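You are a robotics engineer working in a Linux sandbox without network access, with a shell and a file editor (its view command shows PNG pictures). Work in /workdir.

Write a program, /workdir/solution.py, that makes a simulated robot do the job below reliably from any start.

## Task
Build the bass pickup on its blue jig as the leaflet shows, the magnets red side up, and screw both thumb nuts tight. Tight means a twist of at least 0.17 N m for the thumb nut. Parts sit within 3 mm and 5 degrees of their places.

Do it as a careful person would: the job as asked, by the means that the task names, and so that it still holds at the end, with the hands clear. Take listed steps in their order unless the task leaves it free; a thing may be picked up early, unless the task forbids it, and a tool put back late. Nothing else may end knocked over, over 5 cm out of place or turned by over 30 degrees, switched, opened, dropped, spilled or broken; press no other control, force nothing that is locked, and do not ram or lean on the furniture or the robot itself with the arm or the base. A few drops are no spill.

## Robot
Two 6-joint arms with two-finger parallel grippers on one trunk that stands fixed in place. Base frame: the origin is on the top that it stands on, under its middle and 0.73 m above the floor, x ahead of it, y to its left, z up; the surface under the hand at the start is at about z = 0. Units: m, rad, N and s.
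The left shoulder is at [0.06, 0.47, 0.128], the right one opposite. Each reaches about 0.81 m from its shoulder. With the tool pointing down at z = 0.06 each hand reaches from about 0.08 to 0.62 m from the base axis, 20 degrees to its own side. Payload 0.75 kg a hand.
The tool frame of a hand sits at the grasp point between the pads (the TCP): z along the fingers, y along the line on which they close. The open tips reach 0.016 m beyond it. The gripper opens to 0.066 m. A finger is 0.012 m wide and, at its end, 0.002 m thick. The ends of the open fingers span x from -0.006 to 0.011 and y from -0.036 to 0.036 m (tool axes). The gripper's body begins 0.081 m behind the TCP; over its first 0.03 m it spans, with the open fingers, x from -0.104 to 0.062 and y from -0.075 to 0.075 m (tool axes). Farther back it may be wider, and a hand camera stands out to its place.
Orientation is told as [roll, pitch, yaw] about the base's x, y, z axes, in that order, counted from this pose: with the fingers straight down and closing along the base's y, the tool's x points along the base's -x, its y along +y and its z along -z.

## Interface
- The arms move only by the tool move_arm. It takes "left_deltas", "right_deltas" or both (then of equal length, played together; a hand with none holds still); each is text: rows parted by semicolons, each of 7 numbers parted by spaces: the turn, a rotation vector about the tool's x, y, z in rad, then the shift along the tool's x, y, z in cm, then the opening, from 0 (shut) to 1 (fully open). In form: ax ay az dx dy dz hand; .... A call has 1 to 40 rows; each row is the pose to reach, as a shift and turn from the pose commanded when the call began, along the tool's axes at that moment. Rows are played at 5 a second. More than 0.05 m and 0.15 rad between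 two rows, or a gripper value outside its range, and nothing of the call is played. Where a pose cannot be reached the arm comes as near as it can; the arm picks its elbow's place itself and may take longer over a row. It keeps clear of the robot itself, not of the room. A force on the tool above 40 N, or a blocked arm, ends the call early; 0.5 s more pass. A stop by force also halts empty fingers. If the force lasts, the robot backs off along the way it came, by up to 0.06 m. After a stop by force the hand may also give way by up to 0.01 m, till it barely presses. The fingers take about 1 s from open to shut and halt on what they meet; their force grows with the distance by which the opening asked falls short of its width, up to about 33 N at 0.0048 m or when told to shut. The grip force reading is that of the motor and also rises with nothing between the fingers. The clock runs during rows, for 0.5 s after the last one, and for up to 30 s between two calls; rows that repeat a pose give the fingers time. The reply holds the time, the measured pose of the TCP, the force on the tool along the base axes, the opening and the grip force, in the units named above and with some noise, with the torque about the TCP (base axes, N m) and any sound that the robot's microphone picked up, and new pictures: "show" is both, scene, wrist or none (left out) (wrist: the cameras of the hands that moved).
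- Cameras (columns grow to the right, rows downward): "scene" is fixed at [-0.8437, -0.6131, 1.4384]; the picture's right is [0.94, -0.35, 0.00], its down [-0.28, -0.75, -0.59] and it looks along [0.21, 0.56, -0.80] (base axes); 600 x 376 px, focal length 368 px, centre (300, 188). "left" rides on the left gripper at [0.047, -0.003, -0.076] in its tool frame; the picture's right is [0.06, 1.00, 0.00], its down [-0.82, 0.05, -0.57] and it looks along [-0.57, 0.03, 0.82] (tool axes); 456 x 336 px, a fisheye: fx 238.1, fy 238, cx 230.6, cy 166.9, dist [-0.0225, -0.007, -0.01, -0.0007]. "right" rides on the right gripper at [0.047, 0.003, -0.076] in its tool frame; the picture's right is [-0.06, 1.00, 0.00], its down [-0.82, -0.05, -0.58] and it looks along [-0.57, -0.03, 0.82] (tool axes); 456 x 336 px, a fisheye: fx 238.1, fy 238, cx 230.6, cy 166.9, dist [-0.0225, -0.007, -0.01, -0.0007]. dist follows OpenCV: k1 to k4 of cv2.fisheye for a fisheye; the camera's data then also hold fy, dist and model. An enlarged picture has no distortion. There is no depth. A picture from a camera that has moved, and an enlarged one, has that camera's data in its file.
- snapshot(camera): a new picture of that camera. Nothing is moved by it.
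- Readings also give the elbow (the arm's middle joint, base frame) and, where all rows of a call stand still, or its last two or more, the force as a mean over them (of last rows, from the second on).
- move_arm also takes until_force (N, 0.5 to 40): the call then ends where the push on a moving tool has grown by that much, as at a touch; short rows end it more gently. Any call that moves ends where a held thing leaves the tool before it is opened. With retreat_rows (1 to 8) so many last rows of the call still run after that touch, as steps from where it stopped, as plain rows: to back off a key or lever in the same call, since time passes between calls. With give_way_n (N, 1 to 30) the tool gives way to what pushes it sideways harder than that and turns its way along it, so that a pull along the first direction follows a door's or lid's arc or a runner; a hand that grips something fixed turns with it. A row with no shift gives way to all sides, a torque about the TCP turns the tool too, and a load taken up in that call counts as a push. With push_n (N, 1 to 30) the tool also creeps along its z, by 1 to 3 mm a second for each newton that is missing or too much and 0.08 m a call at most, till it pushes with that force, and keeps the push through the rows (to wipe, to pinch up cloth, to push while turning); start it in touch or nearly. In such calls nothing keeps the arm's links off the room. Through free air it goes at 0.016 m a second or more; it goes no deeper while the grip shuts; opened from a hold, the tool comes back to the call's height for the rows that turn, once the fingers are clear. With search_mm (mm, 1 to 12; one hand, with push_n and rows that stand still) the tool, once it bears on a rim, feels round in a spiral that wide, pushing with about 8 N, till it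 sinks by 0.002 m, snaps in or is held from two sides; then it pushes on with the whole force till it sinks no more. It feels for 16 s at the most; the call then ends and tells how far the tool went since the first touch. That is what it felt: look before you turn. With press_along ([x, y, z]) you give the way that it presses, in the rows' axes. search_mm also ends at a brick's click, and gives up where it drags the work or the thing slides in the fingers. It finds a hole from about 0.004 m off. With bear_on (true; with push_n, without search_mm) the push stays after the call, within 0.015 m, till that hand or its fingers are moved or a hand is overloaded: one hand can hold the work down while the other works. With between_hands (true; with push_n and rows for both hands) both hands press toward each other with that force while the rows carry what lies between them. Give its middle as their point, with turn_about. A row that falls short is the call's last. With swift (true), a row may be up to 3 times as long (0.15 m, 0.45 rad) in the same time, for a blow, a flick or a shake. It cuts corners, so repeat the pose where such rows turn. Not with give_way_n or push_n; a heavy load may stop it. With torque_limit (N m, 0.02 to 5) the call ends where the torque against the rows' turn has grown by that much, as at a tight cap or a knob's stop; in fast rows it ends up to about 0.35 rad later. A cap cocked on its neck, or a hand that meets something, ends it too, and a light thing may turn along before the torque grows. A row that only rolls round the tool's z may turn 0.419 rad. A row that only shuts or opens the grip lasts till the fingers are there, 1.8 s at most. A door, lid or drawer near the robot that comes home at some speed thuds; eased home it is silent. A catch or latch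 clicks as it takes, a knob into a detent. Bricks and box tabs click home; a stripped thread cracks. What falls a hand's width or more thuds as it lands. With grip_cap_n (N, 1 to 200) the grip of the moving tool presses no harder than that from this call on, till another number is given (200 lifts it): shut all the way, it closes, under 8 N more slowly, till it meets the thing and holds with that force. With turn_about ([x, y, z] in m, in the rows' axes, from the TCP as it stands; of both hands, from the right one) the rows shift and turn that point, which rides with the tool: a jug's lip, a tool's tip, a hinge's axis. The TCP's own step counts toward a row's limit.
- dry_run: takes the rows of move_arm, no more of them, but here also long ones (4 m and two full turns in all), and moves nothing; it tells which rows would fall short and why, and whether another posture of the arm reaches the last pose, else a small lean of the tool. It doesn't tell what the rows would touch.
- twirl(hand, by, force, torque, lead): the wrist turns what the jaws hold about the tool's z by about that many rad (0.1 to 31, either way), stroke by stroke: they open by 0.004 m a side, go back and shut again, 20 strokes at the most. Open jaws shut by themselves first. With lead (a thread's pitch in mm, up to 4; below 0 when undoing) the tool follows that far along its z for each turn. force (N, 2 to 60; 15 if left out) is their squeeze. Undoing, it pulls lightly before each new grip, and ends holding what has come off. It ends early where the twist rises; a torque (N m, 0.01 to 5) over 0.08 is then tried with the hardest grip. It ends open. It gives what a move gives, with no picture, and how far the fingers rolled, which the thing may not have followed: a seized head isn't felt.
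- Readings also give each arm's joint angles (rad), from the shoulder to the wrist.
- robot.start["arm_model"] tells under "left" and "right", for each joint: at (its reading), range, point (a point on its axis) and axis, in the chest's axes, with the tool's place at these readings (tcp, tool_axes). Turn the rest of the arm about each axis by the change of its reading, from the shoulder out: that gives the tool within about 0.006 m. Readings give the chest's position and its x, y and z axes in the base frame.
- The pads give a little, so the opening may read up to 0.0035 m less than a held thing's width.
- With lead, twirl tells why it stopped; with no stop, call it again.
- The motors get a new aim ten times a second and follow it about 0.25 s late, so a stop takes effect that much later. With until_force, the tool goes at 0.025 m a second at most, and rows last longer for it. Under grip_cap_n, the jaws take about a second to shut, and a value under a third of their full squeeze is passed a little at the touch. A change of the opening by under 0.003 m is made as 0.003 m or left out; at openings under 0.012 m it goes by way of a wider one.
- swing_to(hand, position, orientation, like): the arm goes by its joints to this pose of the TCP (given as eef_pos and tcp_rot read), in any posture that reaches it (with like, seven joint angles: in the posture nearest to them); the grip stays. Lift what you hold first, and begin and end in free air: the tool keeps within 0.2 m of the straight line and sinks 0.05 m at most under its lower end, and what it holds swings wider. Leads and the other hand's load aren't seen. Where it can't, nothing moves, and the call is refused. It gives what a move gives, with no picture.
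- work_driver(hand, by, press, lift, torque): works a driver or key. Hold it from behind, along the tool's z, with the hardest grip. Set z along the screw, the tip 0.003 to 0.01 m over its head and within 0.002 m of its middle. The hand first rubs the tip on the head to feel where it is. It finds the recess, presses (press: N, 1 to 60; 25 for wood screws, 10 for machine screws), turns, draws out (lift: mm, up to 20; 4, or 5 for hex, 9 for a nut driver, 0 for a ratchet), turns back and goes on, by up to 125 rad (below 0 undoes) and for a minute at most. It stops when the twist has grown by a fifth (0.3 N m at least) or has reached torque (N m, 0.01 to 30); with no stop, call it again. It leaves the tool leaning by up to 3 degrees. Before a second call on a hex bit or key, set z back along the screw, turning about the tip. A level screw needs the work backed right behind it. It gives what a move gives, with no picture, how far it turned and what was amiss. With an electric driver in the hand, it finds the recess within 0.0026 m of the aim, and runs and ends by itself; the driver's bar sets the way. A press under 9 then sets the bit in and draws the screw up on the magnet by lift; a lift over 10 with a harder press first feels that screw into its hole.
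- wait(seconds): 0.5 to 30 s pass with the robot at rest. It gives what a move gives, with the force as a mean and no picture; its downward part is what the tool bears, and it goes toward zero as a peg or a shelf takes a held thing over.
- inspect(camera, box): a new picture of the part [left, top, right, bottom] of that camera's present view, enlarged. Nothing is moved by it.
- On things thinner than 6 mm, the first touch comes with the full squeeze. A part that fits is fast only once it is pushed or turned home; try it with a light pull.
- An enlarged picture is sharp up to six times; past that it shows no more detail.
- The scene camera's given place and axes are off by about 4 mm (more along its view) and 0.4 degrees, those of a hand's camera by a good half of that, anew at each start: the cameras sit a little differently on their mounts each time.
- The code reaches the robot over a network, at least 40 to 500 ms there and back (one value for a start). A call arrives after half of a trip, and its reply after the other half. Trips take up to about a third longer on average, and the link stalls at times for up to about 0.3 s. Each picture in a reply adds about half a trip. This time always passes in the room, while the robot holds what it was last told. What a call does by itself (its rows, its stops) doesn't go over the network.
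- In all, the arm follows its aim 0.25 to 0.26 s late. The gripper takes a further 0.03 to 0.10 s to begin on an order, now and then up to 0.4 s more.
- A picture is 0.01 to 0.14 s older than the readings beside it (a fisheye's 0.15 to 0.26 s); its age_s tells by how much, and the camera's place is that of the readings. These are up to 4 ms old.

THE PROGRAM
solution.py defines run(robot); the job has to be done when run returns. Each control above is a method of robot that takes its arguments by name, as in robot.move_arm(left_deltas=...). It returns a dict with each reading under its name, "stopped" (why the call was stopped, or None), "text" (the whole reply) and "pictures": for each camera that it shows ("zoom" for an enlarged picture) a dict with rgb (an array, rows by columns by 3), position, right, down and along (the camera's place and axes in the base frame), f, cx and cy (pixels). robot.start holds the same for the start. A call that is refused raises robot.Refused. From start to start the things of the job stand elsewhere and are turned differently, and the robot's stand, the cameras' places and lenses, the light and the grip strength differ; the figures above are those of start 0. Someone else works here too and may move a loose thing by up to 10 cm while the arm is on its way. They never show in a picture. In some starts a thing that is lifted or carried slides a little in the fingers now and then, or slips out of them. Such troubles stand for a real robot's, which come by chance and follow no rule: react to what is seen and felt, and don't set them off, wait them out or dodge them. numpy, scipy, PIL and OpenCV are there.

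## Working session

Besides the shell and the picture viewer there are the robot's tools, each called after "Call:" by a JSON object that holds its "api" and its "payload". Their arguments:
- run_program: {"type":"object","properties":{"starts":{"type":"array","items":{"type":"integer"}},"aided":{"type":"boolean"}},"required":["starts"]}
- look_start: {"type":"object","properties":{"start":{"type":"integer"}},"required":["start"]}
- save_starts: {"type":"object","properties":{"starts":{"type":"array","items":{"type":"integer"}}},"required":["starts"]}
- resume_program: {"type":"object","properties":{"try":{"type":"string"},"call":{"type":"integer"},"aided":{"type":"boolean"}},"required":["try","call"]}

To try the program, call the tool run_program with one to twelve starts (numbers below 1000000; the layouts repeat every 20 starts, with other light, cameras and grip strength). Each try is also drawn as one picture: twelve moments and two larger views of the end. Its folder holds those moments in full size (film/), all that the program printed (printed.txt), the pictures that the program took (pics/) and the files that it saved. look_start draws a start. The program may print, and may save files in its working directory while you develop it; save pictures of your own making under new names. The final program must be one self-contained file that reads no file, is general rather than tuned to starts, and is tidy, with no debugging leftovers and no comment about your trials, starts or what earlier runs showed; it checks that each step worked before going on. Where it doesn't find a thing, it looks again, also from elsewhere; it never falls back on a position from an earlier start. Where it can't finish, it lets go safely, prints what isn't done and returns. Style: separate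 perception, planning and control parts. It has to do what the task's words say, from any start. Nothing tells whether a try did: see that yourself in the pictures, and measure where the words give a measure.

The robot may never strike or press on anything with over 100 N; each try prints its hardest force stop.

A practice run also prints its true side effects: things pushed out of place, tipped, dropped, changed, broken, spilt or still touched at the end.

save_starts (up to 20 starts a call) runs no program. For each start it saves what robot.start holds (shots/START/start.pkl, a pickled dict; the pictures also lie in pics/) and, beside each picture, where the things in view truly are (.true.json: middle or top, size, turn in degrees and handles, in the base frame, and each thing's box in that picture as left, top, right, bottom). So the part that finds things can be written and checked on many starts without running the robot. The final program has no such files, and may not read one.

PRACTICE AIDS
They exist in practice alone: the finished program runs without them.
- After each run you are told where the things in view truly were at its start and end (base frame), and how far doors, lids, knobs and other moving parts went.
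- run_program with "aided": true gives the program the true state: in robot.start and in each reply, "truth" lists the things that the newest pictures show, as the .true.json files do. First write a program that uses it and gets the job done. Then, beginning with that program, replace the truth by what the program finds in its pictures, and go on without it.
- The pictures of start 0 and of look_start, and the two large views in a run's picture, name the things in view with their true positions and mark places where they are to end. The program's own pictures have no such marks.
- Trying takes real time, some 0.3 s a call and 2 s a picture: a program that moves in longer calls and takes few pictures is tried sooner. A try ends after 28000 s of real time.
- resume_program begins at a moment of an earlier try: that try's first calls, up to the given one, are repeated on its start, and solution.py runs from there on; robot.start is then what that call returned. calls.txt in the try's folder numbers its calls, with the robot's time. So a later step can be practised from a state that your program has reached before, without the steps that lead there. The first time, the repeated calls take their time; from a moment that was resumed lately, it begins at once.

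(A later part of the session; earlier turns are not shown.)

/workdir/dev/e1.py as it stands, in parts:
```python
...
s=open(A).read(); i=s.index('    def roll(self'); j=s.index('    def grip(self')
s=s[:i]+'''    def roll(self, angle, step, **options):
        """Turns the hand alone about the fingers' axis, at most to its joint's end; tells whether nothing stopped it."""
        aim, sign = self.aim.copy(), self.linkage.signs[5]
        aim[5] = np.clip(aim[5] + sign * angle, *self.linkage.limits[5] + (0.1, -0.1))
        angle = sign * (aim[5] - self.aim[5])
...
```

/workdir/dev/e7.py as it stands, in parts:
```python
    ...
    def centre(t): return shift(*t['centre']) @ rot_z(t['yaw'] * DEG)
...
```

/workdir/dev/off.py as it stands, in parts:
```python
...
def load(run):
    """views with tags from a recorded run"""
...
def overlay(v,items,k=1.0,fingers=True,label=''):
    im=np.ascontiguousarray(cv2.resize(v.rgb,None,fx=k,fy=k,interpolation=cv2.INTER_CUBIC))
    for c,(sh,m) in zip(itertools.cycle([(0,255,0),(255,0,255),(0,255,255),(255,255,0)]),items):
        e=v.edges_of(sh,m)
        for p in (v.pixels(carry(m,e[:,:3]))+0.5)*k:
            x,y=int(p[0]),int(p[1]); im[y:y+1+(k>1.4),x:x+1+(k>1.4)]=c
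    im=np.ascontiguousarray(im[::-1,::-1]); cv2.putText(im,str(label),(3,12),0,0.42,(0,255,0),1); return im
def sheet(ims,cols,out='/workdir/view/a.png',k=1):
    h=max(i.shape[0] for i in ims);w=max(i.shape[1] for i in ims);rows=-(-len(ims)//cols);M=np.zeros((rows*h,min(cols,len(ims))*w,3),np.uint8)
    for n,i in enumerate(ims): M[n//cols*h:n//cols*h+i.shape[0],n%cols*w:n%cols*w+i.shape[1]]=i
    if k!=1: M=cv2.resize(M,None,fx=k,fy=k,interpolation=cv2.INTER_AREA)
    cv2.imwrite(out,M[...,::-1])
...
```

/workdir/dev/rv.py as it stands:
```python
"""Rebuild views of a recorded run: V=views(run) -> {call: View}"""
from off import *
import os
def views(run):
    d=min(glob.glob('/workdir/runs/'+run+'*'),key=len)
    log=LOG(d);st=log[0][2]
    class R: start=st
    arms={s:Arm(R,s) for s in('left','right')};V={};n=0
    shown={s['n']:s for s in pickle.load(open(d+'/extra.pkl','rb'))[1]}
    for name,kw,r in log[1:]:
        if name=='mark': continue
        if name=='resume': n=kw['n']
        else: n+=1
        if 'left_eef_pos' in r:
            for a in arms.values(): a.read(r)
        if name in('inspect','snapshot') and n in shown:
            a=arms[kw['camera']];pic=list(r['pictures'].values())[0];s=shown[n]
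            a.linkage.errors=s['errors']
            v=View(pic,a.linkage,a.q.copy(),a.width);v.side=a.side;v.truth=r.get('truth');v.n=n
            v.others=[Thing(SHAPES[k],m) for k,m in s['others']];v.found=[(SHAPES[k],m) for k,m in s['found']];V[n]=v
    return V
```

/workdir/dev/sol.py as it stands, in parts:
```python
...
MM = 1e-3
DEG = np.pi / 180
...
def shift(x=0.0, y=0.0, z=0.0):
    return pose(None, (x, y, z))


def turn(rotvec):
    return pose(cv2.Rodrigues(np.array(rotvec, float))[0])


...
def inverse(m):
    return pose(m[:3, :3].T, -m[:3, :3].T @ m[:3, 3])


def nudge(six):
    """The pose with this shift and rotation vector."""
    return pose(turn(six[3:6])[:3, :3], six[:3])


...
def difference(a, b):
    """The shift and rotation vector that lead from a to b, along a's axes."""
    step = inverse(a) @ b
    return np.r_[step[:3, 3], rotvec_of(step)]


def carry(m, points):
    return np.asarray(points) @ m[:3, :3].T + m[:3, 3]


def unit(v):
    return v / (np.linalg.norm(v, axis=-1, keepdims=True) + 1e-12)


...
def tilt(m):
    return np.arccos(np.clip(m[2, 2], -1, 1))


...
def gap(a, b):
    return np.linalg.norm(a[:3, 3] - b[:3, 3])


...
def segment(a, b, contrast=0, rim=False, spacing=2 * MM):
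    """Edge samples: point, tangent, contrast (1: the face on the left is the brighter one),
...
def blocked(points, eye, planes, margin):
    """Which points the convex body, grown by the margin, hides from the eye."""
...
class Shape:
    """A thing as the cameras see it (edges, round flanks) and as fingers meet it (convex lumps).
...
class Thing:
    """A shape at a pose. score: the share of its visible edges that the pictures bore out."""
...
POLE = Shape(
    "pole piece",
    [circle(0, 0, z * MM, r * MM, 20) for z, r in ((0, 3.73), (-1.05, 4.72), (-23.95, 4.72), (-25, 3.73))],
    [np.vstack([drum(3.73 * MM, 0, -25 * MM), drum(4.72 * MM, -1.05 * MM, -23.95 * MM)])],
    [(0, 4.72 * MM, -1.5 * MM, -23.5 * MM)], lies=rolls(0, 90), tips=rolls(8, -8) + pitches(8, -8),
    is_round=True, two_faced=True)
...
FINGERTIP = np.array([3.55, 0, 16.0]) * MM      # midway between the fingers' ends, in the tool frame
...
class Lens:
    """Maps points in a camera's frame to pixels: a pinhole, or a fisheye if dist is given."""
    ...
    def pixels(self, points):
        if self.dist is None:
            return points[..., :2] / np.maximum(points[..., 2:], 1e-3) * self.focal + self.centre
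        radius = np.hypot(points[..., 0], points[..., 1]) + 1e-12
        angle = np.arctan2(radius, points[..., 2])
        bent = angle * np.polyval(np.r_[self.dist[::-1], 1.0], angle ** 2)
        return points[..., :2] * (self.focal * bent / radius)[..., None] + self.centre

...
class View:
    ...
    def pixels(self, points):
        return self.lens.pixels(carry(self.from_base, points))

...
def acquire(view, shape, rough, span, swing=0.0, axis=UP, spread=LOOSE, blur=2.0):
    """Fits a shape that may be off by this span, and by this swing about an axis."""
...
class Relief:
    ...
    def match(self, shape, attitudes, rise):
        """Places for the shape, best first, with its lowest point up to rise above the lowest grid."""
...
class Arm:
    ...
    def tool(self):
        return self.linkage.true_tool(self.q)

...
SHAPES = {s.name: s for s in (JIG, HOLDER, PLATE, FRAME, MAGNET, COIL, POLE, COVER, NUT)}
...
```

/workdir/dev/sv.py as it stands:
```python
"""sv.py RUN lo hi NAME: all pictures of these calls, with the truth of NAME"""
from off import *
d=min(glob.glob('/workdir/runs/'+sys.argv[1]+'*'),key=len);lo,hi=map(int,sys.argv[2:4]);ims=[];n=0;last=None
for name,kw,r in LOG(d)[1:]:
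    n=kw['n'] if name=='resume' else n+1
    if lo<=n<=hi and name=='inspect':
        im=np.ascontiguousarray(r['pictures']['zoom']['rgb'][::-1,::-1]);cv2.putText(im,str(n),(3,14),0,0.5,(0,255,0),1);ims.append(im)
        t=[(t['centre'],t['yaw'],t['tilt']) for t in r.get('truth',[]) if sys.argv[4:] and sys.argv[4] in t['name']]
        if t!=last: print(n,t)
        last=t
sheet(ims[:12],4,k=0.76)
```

View /workdir/view/a.png

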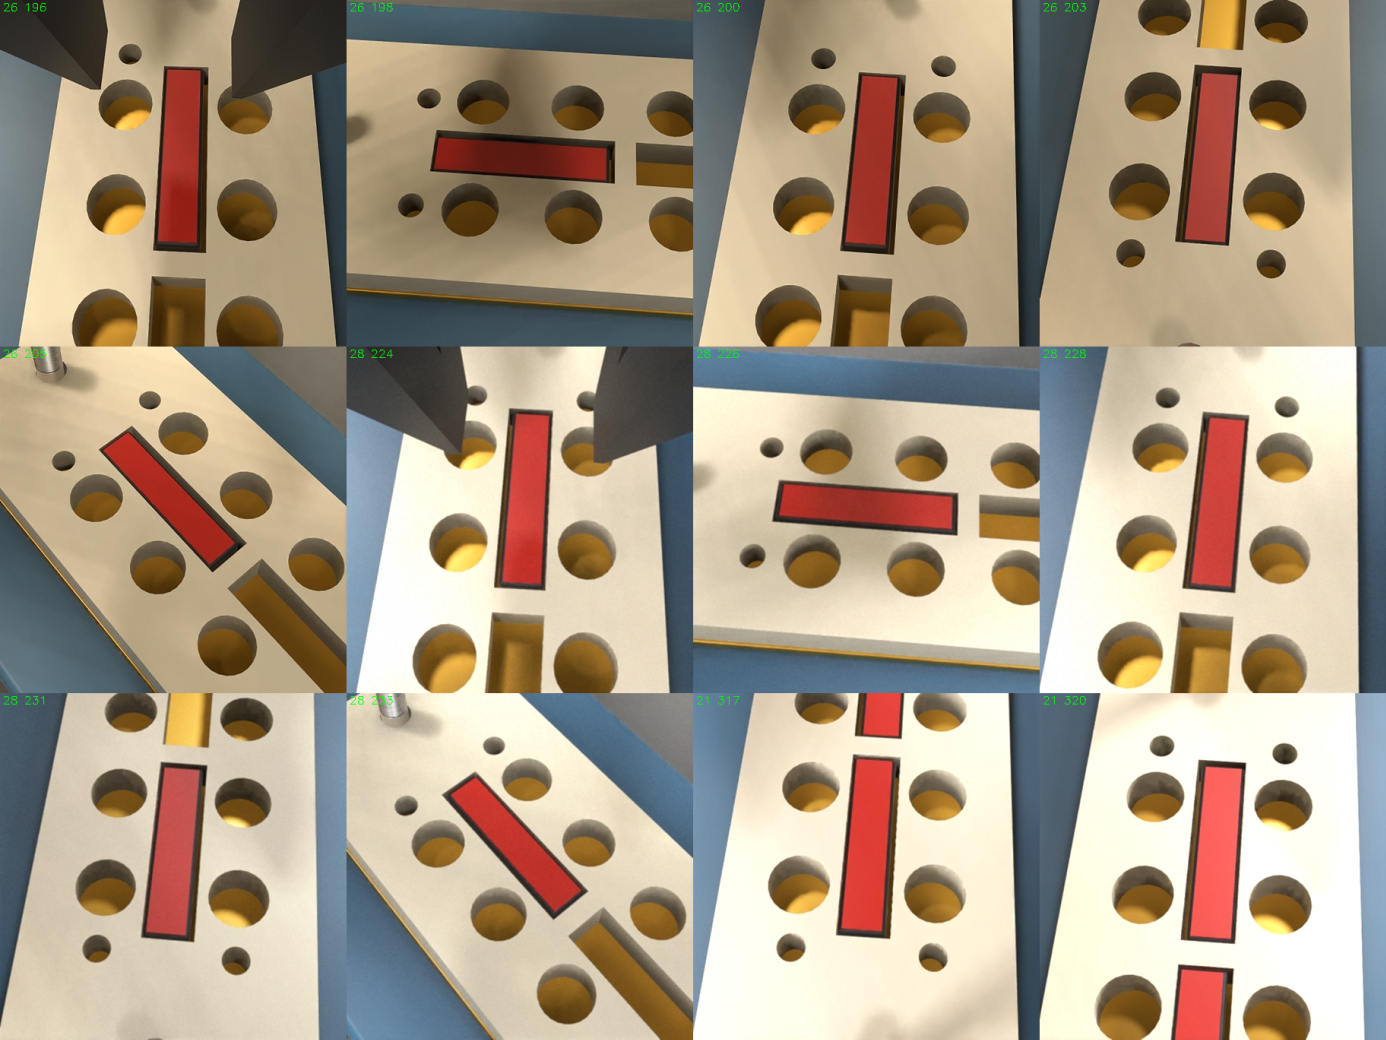

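```bash
cd /workdir/dev; python3 sm.py 023_start29 | cut -c1-260 | sed -n 1,60p; grep -n "seated pole" ../runs/023_start29/dev.txt | head -20
```

```text
 {stock wound coil 4 ((0.74 284 -165 27) (0.74 284 -165 27) (0.74 284 -165 27))} {stock bar magnet 20 ((0.86 392 211 25) (0.81 391 281 25))} {stock thumb nut 20 ((0.60 256 -32 25) (0.59 183 36 25) (0.39 506 -153 22) (0.36 226 -175 24) (0.36 498 -151 25))} {sto
256 625s baseplate#0 L c0.06 L0/0: see0.92(-2.2 -1.7 -0.3) s1 s0 G49.4 STOP<row 6 (left hand): the held thing left the tool ()> {LOST 9.10} {stock baseplate 4 ((0.93 238 243 22))}
273 660s baseplate#0 L c0.11 L0/0: see0.91(-0.6 0.3 -1.3) s0 s5!(-0.7 0.5 -1.3) G49.4 h.91(-0.9 -1.9 -14.4 0.7) k.96 h.90 k.96 s1 in26.6/0.6 in17.6/0.6 in13.0/0.6 FELT(0.4 -0.6 -0.4) in0.0/0.6 h.94 k.81 {sits 2.11 [0.8 -0.1] -0.44} k.94 =0.43(-0.0 -0.1 4.0) k.
302 725s frame#1 L c0.01 L0/0: see0.95(-0.6 0.5 -2.4) s2 s0 G49.0 h.89 k.94(2.9 -0.1 -1.6) h.89 k.93 s5 in19.2/0.0 in4.5/0.0 in-0.4/0.0 h.94 k.74 {sits 1.25 [-0.7 -0.5] 0.10} k.84 =0.96(-0.9 0.1 -0.5)
328 766s magnet#2 L c0.75 L12/0: see0.74(-0.1 0.2 -3.9) s2 s3 G6.8 h.88 k.77 h.86 k.68 s1 in4.8/4.8 h.87 k.73 {sits 0.47 [4.5 4.8] 0.51} k.73 =0.95(0.2 -0.5 0.6)
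351 801s magnet#3 L c0.31 L0/0: see0.93(-0.3 0.4 -3.1) s0 s2 G6.8 h.79 k.73(-0.9 0.8 -2.1) h.79 k.71 s6 in5.3/5.0 h.79 k.67 {sits 0.46 [4.4 4.1] -0.63} k.85 =0.85(0.2 0.2 0.8) k.85 =0.58(-0.0 -0.4 5.7) k.79 =0.91(-0.4 -0.4 0.5)
378 842s coil#4 R c0.14 L4/9: see0.94(0.9 -0.6 1.3) s1 s1 G20.9 h.86 k.91 h.90 k.91 s2 in3.3/0.0 in3.4/0.0 FELT(2.7 3.7 -2.3) in1.1/0.0 h.89 k.94 {sits 12.24 [4.0 0.3] -2.84} h.91 k.88 s1 in0.7/0.1 h.92 k.90 {sits 0.21 [0.1 0.9] 0.64} k.91 =0.94(0.4 -0.0 -0.3)
408 902s coil#5 R c1.92 L0/0: see0.93(-0.0 -1.1 -0.2) s0 s3 G20.9 h.90 k.82 h.90 k.80 s3 h.92 k.00 in2.8/3.3 k.87 =0.58(-0.1 -0.6 0.1) k.87 =0.55(-0.2 -0.2 0.0) k.88(2.7 -0.3 -0.3) =0.58(0.0 0.1 3.2) k.88(2.7 -0.3 -0.3) =0.44(0.0 0.5 3.3) k.76 =0.95(-0.2 -0.5 
433 938s piece#6 R c0.82 L9/9: see0.77(-0.4 1.3 0.3) s0 s1 G8.0 STOP<row 6 (right hand): the held thing left the tool ()> {LOST 0.00} {stock pole piece 4 ((0.69 254 -165 25) (0.33 339 -9 62) (0.28 325 -37 88) (0.23 325 -13 91) (0.21 275 -32 87) (0.21 264 -162 
495 1099s piece#6 R c0.92 L9/9: see0.84(-0.0 0.4 -0.3) s1 s2 G8.0 h.83(0.1 -1.1 -0.8 -266.9) k.85 h.78 k.95 s7!(-1.0 -0.4 -0.5) in21.1/7.3 in20.6/7.3 FELT(8.8 4.0 -15.2) in5.7/7.3 h.64(-0.7 0.4 -9.4 -77.6) k.74 s7!(0.8 0.5 1.0) in15.9/8.3 in15.3/8.3 FELT(4.3 -
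591 1331s piece#6 L c6.70 L36/54: see0.77(-1.1 0.6 1.3) s1 s0 G8.0 h.86 k.88 h.92 k.85 s2 in16.9/7.7 in7.9/7.7 k.90 =0.93(-0.0 0.1 0.3)
611 1371s piece#7 L c0.37 L9/9: see0.79(-0.1 -1.3 -2.7) s0 s1 G8.0 h.82(0.1 -0.3 24.8 -227.7) k.90 h.79 k.88 s2 in21.2/7.2 in20.7/7.2 FELT(-3.0 1.8 -0.5) in20.3/7.2 h.89(-0.5 2.4 -3.4 6.8) k.90 h.90 k.91 s0 in17.0/9.7 in9.1/9.7 k.91 =0.88(-0.3 0.3 0.7)
641 1443s piece#8 R c0.35 L9/9: see0.87(-1.2 -0.7 1.4) s1 s0 G8.4 h.75(0.6 -0.6 -6.9 -270.1) k.88(-1.1 2.4 -0.5) h.83 k.80(2.4 -0.5 -0.1) s2 in20.0/7.1 in19.6/7.1 FELT(-3.2 -2.5 -14.1) in5.4/7.1 k.70(0.5 -0.8 3.0) =0.87(-0.1 0.2 -2.4) k.95 =0.95(-0.2 0.1 0.6)
666 1504s piece#9 L c0.14 L0/0: see0.64(-1.3 -1.3 -2.6) s3 s1 G8.0 h.79 k.77 h.90 k.84 s1 in19.8/5.7 in8.6/5.7 in5.2/5.7 k.86 =0.91(0.4 -0.2 0.3)
689 1545s piece#10 R c0.35 L9/9: see0.75(-0.9 -1.7 1.6) s0 s1 G8.0 h.91 k.88 h.94 k.94 s1 in19.0/5.8 in8.0/5.8 in5.2/5.8 k.93 =0.97(0.1 -0.3 0.4)
710 1583s piece#11 R c0.24 L0/0: see0.83(0.4 -1.2 1.6) s0 s0 G8.0 h.94 k.92(-2.1 1.2 -1.6) h.89 k.82 s7!(0.6 -0.3 -3.4) in22.9/4.8 FELT(-0.9 -3.8 -17.4) in5.5/4.8 k.91 =0.95(-0.3 -0.4 0.5)
735 1635s piece#12 R SPOT c12.02 L60/0: see0.59(10.9 6.8 0.5) {stock pole piece 4 ((0.50 318 12 55) (0.33 324 40 70) (0.09 341 13 61))} {stock pole piece 4 ()} {stock pole piece 4 ()} {stock pole piece 4 ((0.66 318 1 63) (0.63 342 -24 49) (0.45 336 -25 49) (0.
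805 1817s piece#12 L SPOT c1.18 L2/2: see0.49(-1.6 1.2 2.0)
809 1837s piece#12 R c0.23 L0/0: see0.76(0.8 0.7 1.1) s1 s5 G8.0 h.95 k.85 h.90 k.92 s1 in17.0/5.4 in7.9/5.4 in5.0/5.4 k.95 =0.93(-0.2 0.1 -0.1) {NO PLAN (([317.8 0.8 62.9] 90.00))} {stock pole piece 4 ((0.34 337 60 70) (0.04 318 14 69))} {stock pole piece 4 (
247:[535 1186s]   seated pole piece 0.40 54 [0.4 -0.2 7.4 -10.2 1.2 -0.0] 6
249:[538 1195s]   seated pole piece 0.45 40 [-0.0 -0.1 -0.8 -0.1 -0.3 -0.0] 6
251:[540 1199s]   seated pole piece 0.49 40 [0.0 -0.1 -1.2 -0.7 -4.6 0.0] 6
253:[543 1207s]   seated pole piece 0.34 46 [-0.2 0.0 3.3 0.8 1.5 0.0] 6
255:[545 1212s]   seated pole piece 0.47 40 [-0.1 -0.2 -1.3 -2.2 -4.7 -0.0] 6
277:[611 1371s]   seated pole piece 0.93 42 [-0.0 0.1 0.3 2.0 -7.7 -0.0] 6
303:[641 1443s]   seated pole piece 0.88 42 [-0.3 0.3 0.7 0.6 1.5 -0.0] 7
322:[663 1496s]   seated pole piece 0.87 40 [-0.1 0.2 -2.4 -0.8 -1.5 0.0] 8
324:[666 1504s]   seated pole piece 0.95 42 [-0.2 0.1 0.6 2.0 -1.3 -0.0] 8
343:[689 1545s]   seated pole piece 0.91 42 [0.4 -0.2 0.3 -1.0 -1.0 -0.0] 9
362:[710 1583s]   seated pole piece 0.97 42 [0.1 -0.3 0.4 0.9 1.3 0.0] 10
381:[735 1635s]   seated pole piece 0.95 42 [-0.3 -0.4 0.5 -4.5 0.1 -0.0] 11
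414:[836 1884s]   seated pole piece 0.93 42 [-0.2 0.1 -0.1 0.4 -4.8 -0.0] 12
```

```bash
cd /workdir/dev; sed -n 205,262p ../runs/023_start29/dev.txt | cut -c1-250; python3 sv.py 023_start29 503 547 pole | cut -c1-600 | tail -8
```

```text
[433 938s] === STATE 6 real 1677
[433 938s] MOVE pole piece 6 [243.1 -192.1 24.5] (right seat cost 0.82 lean 9.00 9.00 open 23.50 drop 6.44 [336.5 64.4 74.8])
[435 943s]   sight pole piece 0.77 87 [-0.4 1.3 0.3 -2.7 -0.7 0.0]
[436 945s]    settle 0 True [-0.0 -0.5 1.1 4.6 -5.2 -1.9]
[438 948s]    settle 1 True [-0.5 -0.2 -0.3 0.9 1.7 7.6]
[439 949s]   gripped 8.00 33.00 [0.3 0.5 -0.2 -7.0 1.8 6.1]
[441 953s]    STOP row 6 (right hand): the held thing left the tool ()
[441 953s]   LOST 0.00
[450 974s]  stock pole piece 4 ((0.69 254 -165 25) (0.33 339 -9 62) (0.28 325 -37 88) (0.23 325 -13 91) (0.21 275 -32 87) (0.21 264 -162 47))
[459 997s]  stock pole piece 4 ()
[459 997s]  stock pole piece 4 ((0.52 340 -9 50) (0.44 251 -175 17) (0.37 349 -77 17) (0.35 278 -167 17) (0.29 287 -184 17))
[468 1024s]  stock pole piece 4 ((0.58 342 0 63) (0.25 338 -10 78))
[477 1050s]  stock pole piece 4 ((0.33 229 -164 17) (0.17 230 -184 17))
[486 1074s]  stock pole piece 4 ()
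[495 1099s]  stock pole piece 4 ((0.36 293 -176 17))
[495 1099s] === STATE 6 real 1881
[495 1099s] MOVE pole piece 6 [254.5 -165.0 24.5] (right seat cost 0.92 lean 9.00 9.00 open 23.50 drop 6.44 [336.5 64.4 74.8])
[497 1108s]   sight pole piece 0.84 86 [-0.0 0.4 -0.3 2.6 2.1 -0.0]
[499 1112s]    settle 1 True [0.1 0.2 0.4 -4.8 -2.1 -12.4]
[502 1116s]    settle 2 True [-0.3 -0.6 0.5 4.2 9.4 -4.6]
[503 1117s]   gripped 8.00 33.30 [-0.3 0.6 0.4 -1.1 9.1 -5.9]
[506 1123s]   held pole piece 0.83 70 [0.1 -0.9 -1.1 -0.8 -266.9 0.0]
[506 1123s]   stack wound coil 0.85 63 [-0.6 1.0 -0.8 -1.6 -0.2 0.5]
[508 1125s]   held pole piece 0.78 51 [-0.0 -0.0 0.3 5.4 -1.1 -0.0]
[508 1125s]   stack wound coil 0.95 19 [0.3 -0.0 -0.1 -0.0 -0.1 -7.6]
[515 1135s]    settle 7 False [-1.0 -0.4 -0.5 3.7 -2.9 4.6]
[516 1137s]   in 21.10 7.34 0.63
[517 1139s]   in 20.62 7.34 4.42
[518 1152s]    STOP row 2 (right hand): it sank and bears again, or is held from two sides ()
[518 1152s]    felt ([8.8 4.0 -15.2]) [-2.0 -1.8 2.4] 8.40
[518 1152s]   in 5.65 7.34 14.84
[518 1152s]   in 5.65 7.34 14.84
[521 1155s]   held pole piece 0.64 72 [-0.7 -0.4 0.4 -9.4 -77.6 -0.1]
[521 1155s]   stack wound coil 0.74 19 [0.3 -0.6 0.2 0.1 0.0 3.2]
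[528 1165s]    settle 7 False [0.8 0.5 1.0 2.8 4.0 2.5]
[529 1167s]   in 15.95 8.35 2.39
[530 1169s]   in 15.26 8.35 1.67
[531 1182s]    STOP row 2 (right hand): it sank and bears again, or is held from two sides ()
[531 1182s]    felt ([4.3 -3.0 -7.3]) [0.3 -0.2 0.3] 8.00
[531 1182s]   in 8.35 8.35 6.43
[531 1182s]   in 8.35 8.35 6.43
[535 1186s]   stack wound coil 0.93 59 [-0.3 0.3 -1.0 -0.1 -1.0 -4.6]
[535 1186s]   seated pole piece 0.40 54 [0.4 -0.2 7.4 -10.2 1.2 -0.0] 6
[538 1195s]   stack wound coil 0.90 79 [-0.7 2.0 -0.0 2.0 -1.2 8.1]
[538 1195s]   seated pole piece 0.45 40 [-0.0 -0.1 -0.8 -0.1 -0.3 -0.0] 6
[540 1199s]   stack wound coil 0.89 79 [-0.8 2.2 -0.3 0.6 -3.3 4.4]
[540 1199s]   seated pole piece 0.49 40 [0.0 -0.1 -1.2 -0.7 -4.6 0.0] 6
[543 1207s]   stack wound coil 0.91 94 [-0.9 0.6 -0.1 1.9 -0.9 4.6]
[543 1207s]   seated pole piece 0.34 46 [-0.2 0.0 3.3 0.8 1.5 0.0] 6
[545 1212s]   stack wound coil 0.87 92 [-0.4 1.8 0.0 2.7 -3.4 1.7]
[545 1212s]   seated pole piece 0.47 40 [-0.1 -0.2 -1.3 -2.2 -4.7 -0.0] 6
[555 1232s]  stock pole piece 4 ((0.47 317 32 54) (0.47 316 67 55) (0.45 316 49 54))
[564 1256s]  stock pole piece 4 ()
[573 1278s]  stock pole piece 4 ()
[573 1278s]  stock pole piece 4 ((0.55 389 95 17) (0.40 318 5 68) (0.21 342 3 80))
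[582 1306s]  stock pole piece 4 ((0.61 389 94 17) (0.61 389 94 17))
[591 1331s]  stock pole piece 4 ()
[591 1331s] === STATE 6 real 2154
506 [([0.441, -0.141, 0.025], -51.0, 0), ([0.405, -0.305, 0.025], 158.0, 0), ([0.332, 0.062, 0.099], -56.0, 1), ([0.33, -0.289, 0.025], -115.0, 0), ([0.302, -0.08, 0.025], -13.0, 0), ([0.482, 0.144, 0.025], 139.0, 0), ([0.49, -0.159, 0.025], -179.0, 0), ([0.444, 0.091, 0.025], -169.0, 0)]
508 [([0.441, -0.141, 0.025], -51.0, 0), ([0.405, -0.305, 0.025], 158.0, 0), ([0.336, 0.065, 0.077], -55.0, 14), ([0.33, -0.289, 0.025], -115.0, 0), ([0.302, -0.08, 0.025], -13.0, 0), ([0.482, 0.144, 0.025], 139.0, 0), ([0.49, -0.159, 0.025], -179.0, 0), ([0.444, 0.091, 0.025], -169.0, 0)]
521 [([0.441, -0.141, 0.025], -51.0, 0), ([0.405, -0.305, 0.025], 158.0, 0), ([0.338, 0.067, 0.082], -53.0, 41), ([0.33, -0.289, 0.025], -115.0, 0), ([0.302, -0.08, 0.025], -13.0, 0), ([0.482, 0.144, 0.025], 139.0, 0), ([0.49, -0.159, 0.025], -179.0, 0), ([0.444, 0.091, 0.025], -169.0, 0)]
535 [([0.441, -0.141, 0.025], -51.0, 0), ([0.405, -0.305, 0.025], 158.0, 0), ([0.382, 0.088, 0.017], 136.0, 90), ([0.33, -0.289, 0.025], -115.0, 0), ([0.302, -0.08, 0.025], -13.0, 0), ([0.482, 0.144, 0.025], 139.0, 0), ([0.49, -0.159, 0.025], -179.0, 0), ([0.444, 0.091, 0.025], -169.0, 0)]
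```

View /workdir/view/a.png

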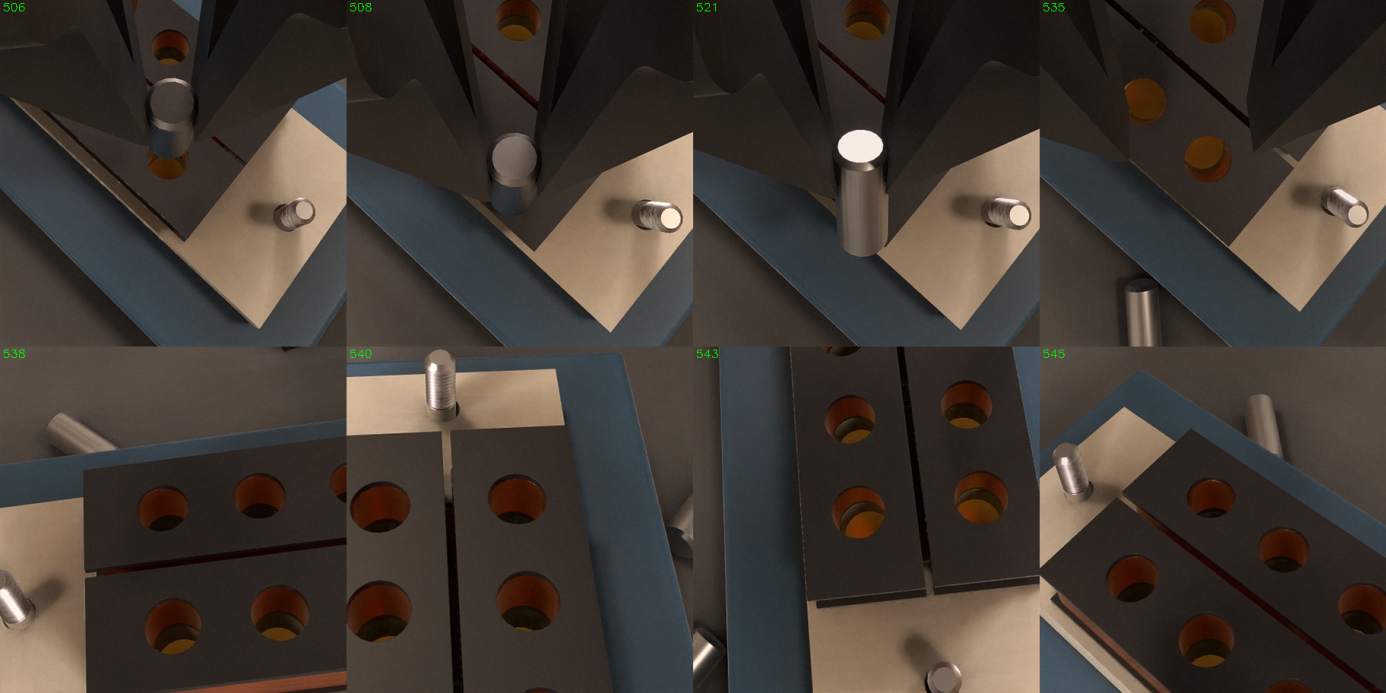

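```bash
cd /workdir/dev; cat > hp.py <<'E'
from rv import *
import re
out=[]
for d in sorted(glob.glob('/workdir/runs/02[123]_start*')):
    run=d.split('/')[-1]
    try: V=views(run)
    except Exception as e: print(run,e); continue
    lines={}
    for l in open(d+'/dev.txt'):
        m=re.match(r'\[(\d+) \d+s\]\s+held pole piece ([\d.]+) (\d+) \[(.*)\]',l)
        if m: lines[int(m[1])]=(float(m[2]),[float(x) for x in m[4].split()])
    prev=-10
    for n,(sc,dv) in lines.items():
        if n not in V or not V[n].truth: continue
        v=V[n];f=[m for s,m in v.found if s is POLE]
        if not f: continue
        m=f[-1];mid=carry(m,POLE.middle)
        ts=[t for t in v.truth if t['name']=='pole piece']
        if not ts: continue
        t=min(ts,key=lambda t:np.linalg.norm(np.array(t['centre'])-mid))
        tl=min(tilt(m),np.pi-tilt(m))/DEG;tt=min(t['tilt'],180-t['tilt'])
        out.append((run,n,sc,dv,tl,tt,n-prev));prev=n
pickle.dump(out,open('hp.pkl','wb'))
print(len(out))
for o in out:
    if abs(o[4]-o[5])>4 or abs(o[3][4])>70: print(o[0],o[1],o[2],o[3],'fit %.0f true %.0f'%o[4:6],'gap',o[6])
E
python3 hp.py
```

```text
243
022_start0 360 0.76 [5.0, -0.2, -7.1, 20.7, 206.9, -3.4] fit 10 true 0 gap 1
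022_start0 362 0.61 [-1.9, -0.2, 0.1, -2.3, -14.7, 0.1] fit 1 true 10 gap 2
022_start17 285 0.78 [5.3, -0.3, -0.9, 2.7, 160.4, -0.3] fit 9 true 1 gap 19
022_start17 287 0.64 [0.1, 0.5, -0.2, 6.0, -10.1, -0.0] fit 0 true 8 gap 2
022_start2 424 0.77 [1.0, 0.2, 0.1, 8.6, 255.6, -1.0] fit 15 true 1 gap 19
022_start2 426 0.75 [-0.1, -0.0, 0.0, 10.8, -11.6, 0.4] fit 1 true 14 gap 2
022_start7 351 0.89 [0.2, 0.1, 0.4, -10.7, 104.3, 0.6] fit 6 true 0 gap 361
022_start7 353 0.9 [-0.0, 0.0, -0.1, 4.9, 3.8, -0.0] fit 1 true 6 gap 2
022_start7 364 0.84 [-0.2, -0.0, 0.8, -1.1, 2.0, 0.0] fit 1 true 9 gap 11
022_start7 366 0.83 [-0.0, -0.1, 0.1, 0.7, -7.5, -0.2] fit 0 true 9 gap 2
022_start7 388 0.92 [0.1, -0.0, -0.1, 6.0, 96.8, -0.5] fit 6 true 0 gap 2
022_start7 397 0.93 [-0.0, 0.0, -0.2, -0.7, 0.3, 0.0] fit 0 true 6 gap 9
022_start7 419 0.81 [-0.3, 0.1, 0.3, 26.7, -80.1, 1.3] fit 5 true 0 gap 22
022_start7 421 0.62 [0.1, 0.0, 0.1, 2.4, -3.0, -0.0] fit 1 true 6 gap 2
022_start7 464 0.93 [-0.0, -0.0, -1.0, 10.7, 98.6, -0.6] fit 6 true 0 gap 20
022_start7 466 0.92 [-0.0, -0.0, 0.0, 12.8, -5.9, 0.0] fit 1 true 6 gap 2
022_start7 483 0.79 [0.8, 0.0, -1.0, 6.4, 255.8, -0.8] fit 15 true 0 gap 17
022_start7 485 0.79 [0.0, 0.0, -0.0, -1.1, 0.2, 0.0] fit 1 true 14 gap 2
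023_start29 506 0.83 [0.1, -0.9, -1.1, -0.8, -266.9, 0.0] fit 14 true 1 gap 516
023_start29 508 0.78 [-0.0, -0.0, 0.3, 5.4, -1.1, -0.0] fit 1 true 14 gap 2
023_start29 521 0.64 [-0.7, -0.4, 0.4, -9.4, -77.6, -0.1] fit 5 true 41 gap 13
023_start29 624 0.82 [0.1, 0.1, -0.3, 24.8, -227.7, 2.8] fit 14 true 1 gap 21
023_start29 626 0.79 [0.0, 0.0, -0.1, -1.1, 0.0, 0.0] fit 0 true 13 gap 2
023_start29 652 0.75 [0.6, -0.9, -0.6, -6.9, -270.1, -1.1] fit 16 true 1 gap 17
023_start29 654 0.83 [0.0, 0.0, -0.1, 4.7, -2.8, 0.0] fit 0 true 15 gap 2
023_start31 376 0.98 [0.6, -0.0, 0.8, -2.5, 206.6, -0.7] fit 11 true 10 gap 4
023_start31 421 0.8 [-0.6, -0.1, -0.7, -12.8, -227.3, -1.4] fit 13 true 0 gap 25
023_start31 423 0.84 [0.0, 0.1, 0.3, -5.0, 0.6, 0.0] fit 1 true 12 gap 2
023_start32 422 0.85 [0.6, -0.1, -0.7, -10.4, -125.0, -0.7] fit 7 true 1 gap 19
023_start32 424 0.8 [0.0, 0.0, -0.3, -2.2, 8.7, -0.0] fit 0 true 7 gap 2
023_start32 445 0.92 [-0.5, -0.1, -0.3, -17.8, -107.8, -0.9] fit 7 true 1 gap 21
023_start32 447 0.92 [0.0, -0.0, 0.1, -3.6, 1.2, -0.0] fit 1 true 6 gap 2
023_start33 443 0.75 [-0.8, -0.1, 0.3, -7.6, -84.0, -0.4] fit 5 true 1 gap 22
023_start33 445 0.91 [-0.4, 0.0, -0.8, -3.4, 89.8, 0.8] fit 5 true 5 gap 2
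023_start36 423 0.84 [0.1, 0.1, -0.3, -14.4, -265.3, -1.8] fit 16 true 1 gap 23
023_start36 425 0.8 [0.0, -0.0, 0.2, -1.3, 0.1, 0.0] fit 0 true 15 gap 2
023_start37 366 0.81 [0.0, 0.2, -0.3, -0.0, -239.1, -0.0] fit 13 true 1 gap 20
023_start37 368 0.74 [-0.0, -0.0, 0.0, -7.5, -4.2, 0.0] fit 0 true 14 gap 2
023_start37 394 0.84 [-0.4, -0.1, 1.1, 7.4, 246.0, -0.8] fit 14 true 0 gap 26
023_start37 396 0.78 [-0.0, 0.0, -0.5, -0.7, -0.4, 0.2] fit 0 true 14 gap 2
```

```bash
cd /workdir/dev; cat > hp.py <<'E'
from rv import *
import re
from multiprocessing import Pool
def one(d):
    out=[]
    run=d.split('/')[-1]
    try: V=views(run)
    except Exception as e: print(run,e); return out
    lines={}
    for l in open(d+'/dev.txt'):
        m=re.match(r'\[(\d+) \d+s\]\s+held (.*?) ([\d.]+) (\d+) \[(.*)\]',l)
        if m: lines[int(m[1])]=(float(m[3]),[float(x) for x in m[5].split()],m[2])
    prev=-10
    for n,(sc,dv,name) in lines.items():
        if n not in V or not V[n].truth: continue
        S=SHAPES[name];v=V[n];f=[m for s,m in v.found if s is S]
        if not f: continue
        m=f[-1];mid=carry(m,S.middle)
        ts=[t for t in v.truth if name in t['name']]
        if not ts: continue
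        t=min(ts,key=lambda t:np.linalg.norm(np.array(t['centre'])-mid))
        tl=min(tilt(m),np.pi-tilt(m))/DEG;tt=min(t['tilt'],180-t['tilt'])
        out.append((run,n,sc,dv,tl,tt,n-prev,name));prev=n
    return out
if __name__=='__main__':
    out=sum(Pool(4).map(one,sorted(glob.glob('/workdir/runs/02[23]_start*'))),[])
    pickle.dump(out,open('hp.pkl','wb'))
    print(Counter(o[7] for o in out))
    for o in out:
        if o[7]!='pole piece' and (abs(o[4]-o[5])>3 or abs(o[3][4])>70): print(o[0],o[1],o[7],o[2],o[3],'fit %.0f true %.0f'%o[4:6],'gap',o[6])
E
nproc; python3 hp.py
```

```text
2
Counter({'bar magnet': 352, 'pole piece': 243, 'wound coil': 198, 'spacer frame': 60, 'baseplate': 58, 'thumb nut': 54, 'pickup cover': 31})
022_start0 209 bar magnet 0.74 [-1.0, -0.1, -1.2, -13.5, 218.8, 1.2] fit 13 true 16 gap 38
022_start10 203 wound coil 0.87 [1.9, 0.9, 0.7, -9.6, 10.4, -2.7] fit 1 true 8 gap 23
022_start4 185 wound coil 0.59 [-0.1, 0.2, 0.0, -8.1, -107.9, 1.2] fit 6 true 7 gap 18
022_start4 330 wound coil 0.85 [2.6, 0.1, -0.1, -7.8, -238.1, 31.4] fit 29 true 29 gap 12
022_start8 311 wound coil 0.94 [-0.7, 0.0, 2.2, -5.4, -86.2, -2.8] fit 4 true 4 gap 12
022_start8 334 wound coil 0.94 [-0.7, 0.0, 0.3, -1.7, -76.0, 0.4] fit 3 true 3 gap 12
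022_start8 370 wound coil 0.2 [-1.2, 0.1, -0.3, 0.2, 2.0, -6.2] fit 32 true 8 gap 11
023_start23 200 bar magnet 0.92 [-2.0, 0.0, 0.2, 0.3, -73.7, 0.7] fit 4 true 4 gap 17
023_start23 542 thumb nut 0.66 [1.4, -0.0, -1.9, 11.1, 56.4, 0.2] fit 3 true 0 gap 20
023_start28 279 bar magnet 0.87 [-0.1, 0.0, -0.0, 30.3, 78.3, 2.6] fit 5 true 2 gap 7
023_start28 496 bar magnet 0.85 [-0.1, -0.0, -0.4, 11.7, 73.0, 9.9] fit 5 true 3 gap 9
023_start28 842 bar magnet 0.78 [-0.5, -0.1, 0.8, -2.6, 53.9, 2.6] fit 3 true 0 gap 2
023_start28 859 bar magnet 0.8 [-1.1, -0.1, 1.5, -3.3, 77.8, 1.9] fit 4 true 1 gap 2
023_start31 566 pickup cover 0.85 [-0.2, 0.0, 0.5, -7.6, -86.1, 0.4] fit 2 true 2 gap 3
023_start33 203 bar magnet 0.66 [-0.7, -0.0, 0.7, -0.6, -124.2, -0.0] fit 8 true 10 gap 4
023_start33 235 bar magnet 0.83 [0.3, -0.3, -1.3, -11.8, -144.5, 2.0] fit 8 true 14 gap 26
023_start33 237 bar magnet 0.85 [0.0, 0.0, -0.1, -33.4, -9.9, -0.4] fit 2 true 6 gap 2
023_start33 240 bar magnet 0.78 [0.0, -0.0, -0.0, 1.5, 5.3, -0.8] fit 0 true 6 gap 3
023_start33 685 thumb nut 0.84 [2.3, -0.2, 0.4, 30.9, 495.3, -5.7] fit 29 true 0 gap 8
023_start36 266 wound coil 0.82 [0.0, 1.1, -1.5, -0.1, -6.3, 3.1] fit 0 true 8 gap 19
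023_start36 699 thumb nut 0.64 [-1.0, -0.2, 0.5, -12.2, 95.3, 0.5] fit 5 true 0 gap 98
```

```bash
cd /workdir/dev; cat > hp2.py <<'E'
from rv import *
H=pickle.load(open('hp.pkl','rb'))
sel=[o for o in H if o[7]=='pole piece']
data=[]
for run in sorted({o[0] for o in sel}):
    V=views(run)
    for o in sel:
        if o[0]==run:
            v=V[o[1]];f=[m for s,m in v.found if s is POLE][-1]
            data.append(dict(o=o,pic=dict(rgb=v.rgb,f=v.lens.focal,cx=v.lens.centre[0]+0.5,cy=v.lens.centre[1]+0.5),tool=v.tool,camera=v.camera,width=v.width,found=f,others=[(t.shape.name,t.pose) for t in v.others],truth=v.truth))
pickle.dump(data,open('hp2.pkl','wb'))
E
python3 hp2.py
cat > fv.py <<'E'
from off import *
class FV(View):
    def __init__(s,d):
        s.rgb=d['pic']['rgb'];s.lens=Lens(d['pic']);s.width=d['width'];s.tones=lru_cache(partial(Tones,s.rgb));s.tool=d['tool'];s.camera=d['camera'];s.from_base=inverse(s.camera);s.eye=s.camera[:3,3]
        s.others=[Thing(SHAPES[k],m) for k,m in d['others']]
E
cat > hp3.py <<'E'
from fv import *
D=pickle.load(open('hp2.pkl','rb'));ims=[]
for d in D:
    o=d['o']
    if abs(o[4]-o[5])>5 and o[5]<3:
        v=FV(d);v.others=[];c=v.pixels(carry(d['found'],POLE.middle)).astype(int)
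        im=overlay(v,[(POLE,d['found'])],k=2);H,W=im.shape[:2];x,y=W-2*c[0],H-2*c[1]
        im=cv2.copyMakeBorder(im,200,200,200,200,0)[y+200-150:y+200+150,x+200-100:x+200+100];im=np.clip(im*1.4,0,255).astype(np.uint8);cv2.putText(im,o[0][-2:]+' %d'%o[1],(3,12),0,0.42,(0,255,0),1);ims.append(im)
sheet(ims,7)
E
python3 hp3.py
```

```text
(no output)
```

View /workdir/view/a.png

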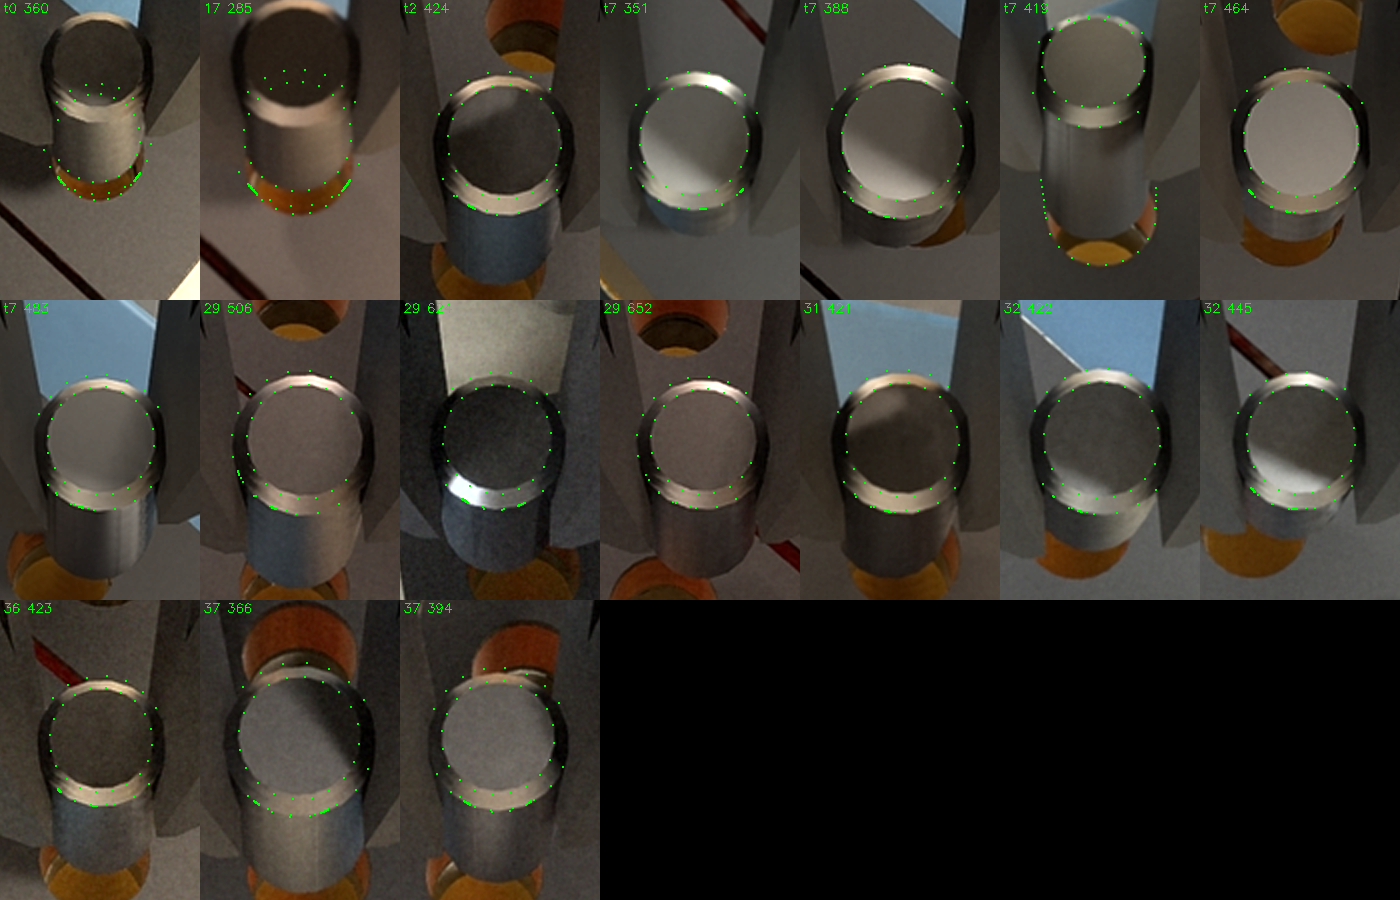

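```bash
cd /workdir/dev; cat > hp4.py <<'E'
from fv import *
import sol
from multiprocessing import Pool
D=pickle.load(open('hp2.pkl','rb'))
def outline(self, eye):
    edges = [self.edges]
    for x, radius, top, bottom in self.flanks:
        towards = eye[:2] - (x, 0)
        spread = np.arccos(min(1.0, radius / (np.linalg.norm(towards) + 1e-9)))
        if spread > 0.3:
            slant=np.linalg.norm(towards)/np.linalg.norm(eye-(x,0,top))
            for side in (-1, 1):
                a = np.arctan2(towards[1], towards[0]) + side * spread
                px, py = x + radius * np.cos(a), radius * np.sin(a)
                edges.append(segment((px, py, top), (px, py, bottom), spacing=1.2 * MM/min(1,THIN*slant)))
    edges = np.vstack(edges)
    probes = edges[:, :3] + 3 * MM * edges[:, 7:] * unit(edges[:, :3] - eye)
    hidden = np.zeros(len(edges), bool)
    for planes in self.solids:
        hidden |= blocked(probes, eye, planes, -0.08 * MM)
    return edges[~hidden]
THIN=2
Shape.outline=outline
def one(d):
    o=d['o'];v=FV(d);v.others=[t for t in v.others if t.shape is not POLE or gap(t.pose,d['found'])>0.004]
    m=d['found']@inverse(nudge(np.array(o[3])*1e-3));load=inverse(v.tool)@m;axes=load[:3,:3]**2
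    span=5*MM
    spread = np.sqrt(np.r_[np.square([span, 0.5 * MM, span]) @ axes, np.square([0.03, 0.06, 0.03]) @ axes])
    res=[]
    pivot=carry(inverse(m),carry(v.tool,FINGERTIP-(0,0,3*MM)))
    for a in (0,-8,8,-16,16,-26,26,-36,36,-46,46):
        s=m@shift(*pivot)@turn(a*DEG*v.tool[:3,1]@m[:3,:3])@shift(*-pivot)
        f=acquire(v,POLE,s,3*MM,spread=spread)
        res.append((a,f.score,f.count,min(tilt(f.pose),np.pi-tilt(f.pose))/DEG,difference(m,f.pose)))
    return res
if __name__=='__main__':
    R=Pool(2).map(one,D);pickle.dump(R,open('hp4.pkl','wb'))
E
time python3 hp4.py
cat > hp5.py <<'E'
from fv import *
D=pickle.load(open('hp2.pkl','rb'));R=pickle.load(open('hp4.pkl','rb'))
for d,r in zip(D,R):
    o=d['o'];tt=o[5]
    good=[x for x in r if abs(x[3]-tt)<3];bad=[x for x in r if abs(x[3]-tt)>=4]
    sup=lambda x:(x[1]-0.3)*x[2]
    g=max(good,key=sup,default=None);b=max(bad,key=sup,default=None)
    if g is None or abs(r[0][3]-tt)>=3 or (b and sup(b)>sup(g)-1):
        print(o[0][-7:],o[1],'true',tt,'| prior %.2f %d t%.0f'%r[0][1:4],'| good',g and '%d: %.2f %d t%.0f s%.0f'%(*g[:4],sup(g)),'| bad',b and '%d: %.2f %d t%.0f s%.0f'%(*b[:4],sup(b)))
print(np.percentile([r[0][1] for d,r in zip(D,R) if abs(r[0][3]-d['o'][5])<3],[0,2,5,10,25,50]))
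E
python3 hp5.py
```

```text
_start0 362 true 10 | prior 0.50 41 t1 | good -8: 0.48 43 t8 s8 | bad 0: 0.50 41 t1 s8
start10 329 true 0 | prior 0.96 44 t0 | good 0: 0.96 44 t0 s29 | bad 8: 0.84 55 t6 s30
start17 287 true 8 | prior 0.56 52 t2 | good -8: 0.56 46 t9 s12 | bad 0: 0.56 52 t2 s14
_start2 426 true 14 | prior 0.67 37 t1 | good 16: 0.95 42 t15 s27 | bad 8: 0.69 43 t8 s17
_start7 353 true 6 | prior 0.83 46 t0 | good 8: 0.92 43 t5 s27 | bad 0: 0.83 46 t0 s24
_start7 364 true 9 | prior 0.77 44 t1 | good 8: 0.86 46 t9 s26 | bad 0: 0.77 44 t1 s21
_start7 366 true 9 | prior 0.83 46 t1 | good 8: 0.88 45 t9 s26 | bad 0: 0.83 46 t1 s24
_start7 397 true 6 | prior 0.90 41 t0 | good 8: 0.92 44 t5 s27 | bad 0: 0.90 41 t0 s25
_start7 419 true 0 | prior 0.93 44 t0 | good 0: 0.93 44 t0 s28 | bad 8: 0.82 55 t5 s28
_start7 421 true 6 | prior 0.62 55 t1 | good -8: 0.84 44 t6 s24 | bad 0: 0.62 55 t1 s18
_start7 466 true 6 | prior 0.88 44 t1 | good 8: 0.85 44 t5 s24 | bad 0: 0.88 44 t1 s25
_start7 485 true 14 | prior 0.71 40 t1 | good 16: 0.96 45 t14 s30 | bad 8: 0.80 41 t7 s20
start29 508 true 14 | prior 0.72 42 t1 | good 16: 0.95 40 t14 s26 | bad 8: 0.78 38 t9 s18
start29 521 true 41 | prior 0.45 41 t0 | good 46: 0.90 65 t41 s39 | bad -8: 0.48 45 t6 s8
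start29 626 true 13 | prior 0.65 43 t0 | good 16: 0.74 42 t15 s19 | bad 0: 0.65 43 t0 s15
start29 654 true 15 | prior 0.72 45 t0 | good 16: 0.85 52 t15 s28 | bad 8: 0.74 48 t9 s21
start31 376 true 10 | prior 0.64 45 t1 | good -8: 0.92 43 t11 s27 | bad 0: 0.64 45 t1 s15
start31 423 true 12 | prior 0.73 43 t1 | good 16: 0.78 43 t14 s21 | bad 0: 0.73 43 t1 s19
start32 424 true 7 | prior 0.83 43 t0 | good 8: 0.91 44 t7 s27 | bad 0: 0.83 43 t0 s23
start32 447 true 6 | prior 0.87 44 t0 | good 8: 0.92 43 t6 s27 | bad 0: 0.87 44 t0 s25
start32 496 true 0 | prior 0.77 44 t0 | good 0: 0.77 44 t0 s21 | bad 8: 0.69 52 t8 s20
start33 445 true 5 | prior 0.67 43 t1 | good -8: 0.91 41 t5 s25 | bad -16: 0.59 41 t15 s12
start36 423 true 1 | prior 0.91 41 t1 | good 0: 0.91 41 t1 s25 | bad 8: 0.82 52 t7 s27
start36 425 true 15 | prior 0.68 44 t1 | good 16: 0.90 41 t15 s25 | bad 0: 0.68 44 t1 s17
start36 436 true 0 | prior 0.91 36 t0 | good 0: 0.91 36 t0 s22 | bad -8: 0.85 43 t4 s24
start37 368 true 14 | prior 0.50 38 t1 | good 16: 0.81 41 t14 s21 | bad 8: 0.62 41 t9 s13
start37 396 true 14 | prior 0.65 46 t0 | good 16: 0.95 43 t14 s28 | bad 0: 0.65 46 t0 s16
start38 384 true 1 | prior 0.87 45 t1 | good 0: 0.87 45 t1 s26 | bad 8: 0.79 51 t6 s25
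[0.74 0.76 0.8  0.81 0.87 0.91]
real	0m43.044s
user	1m23.163s
sys	0m0.322s
```

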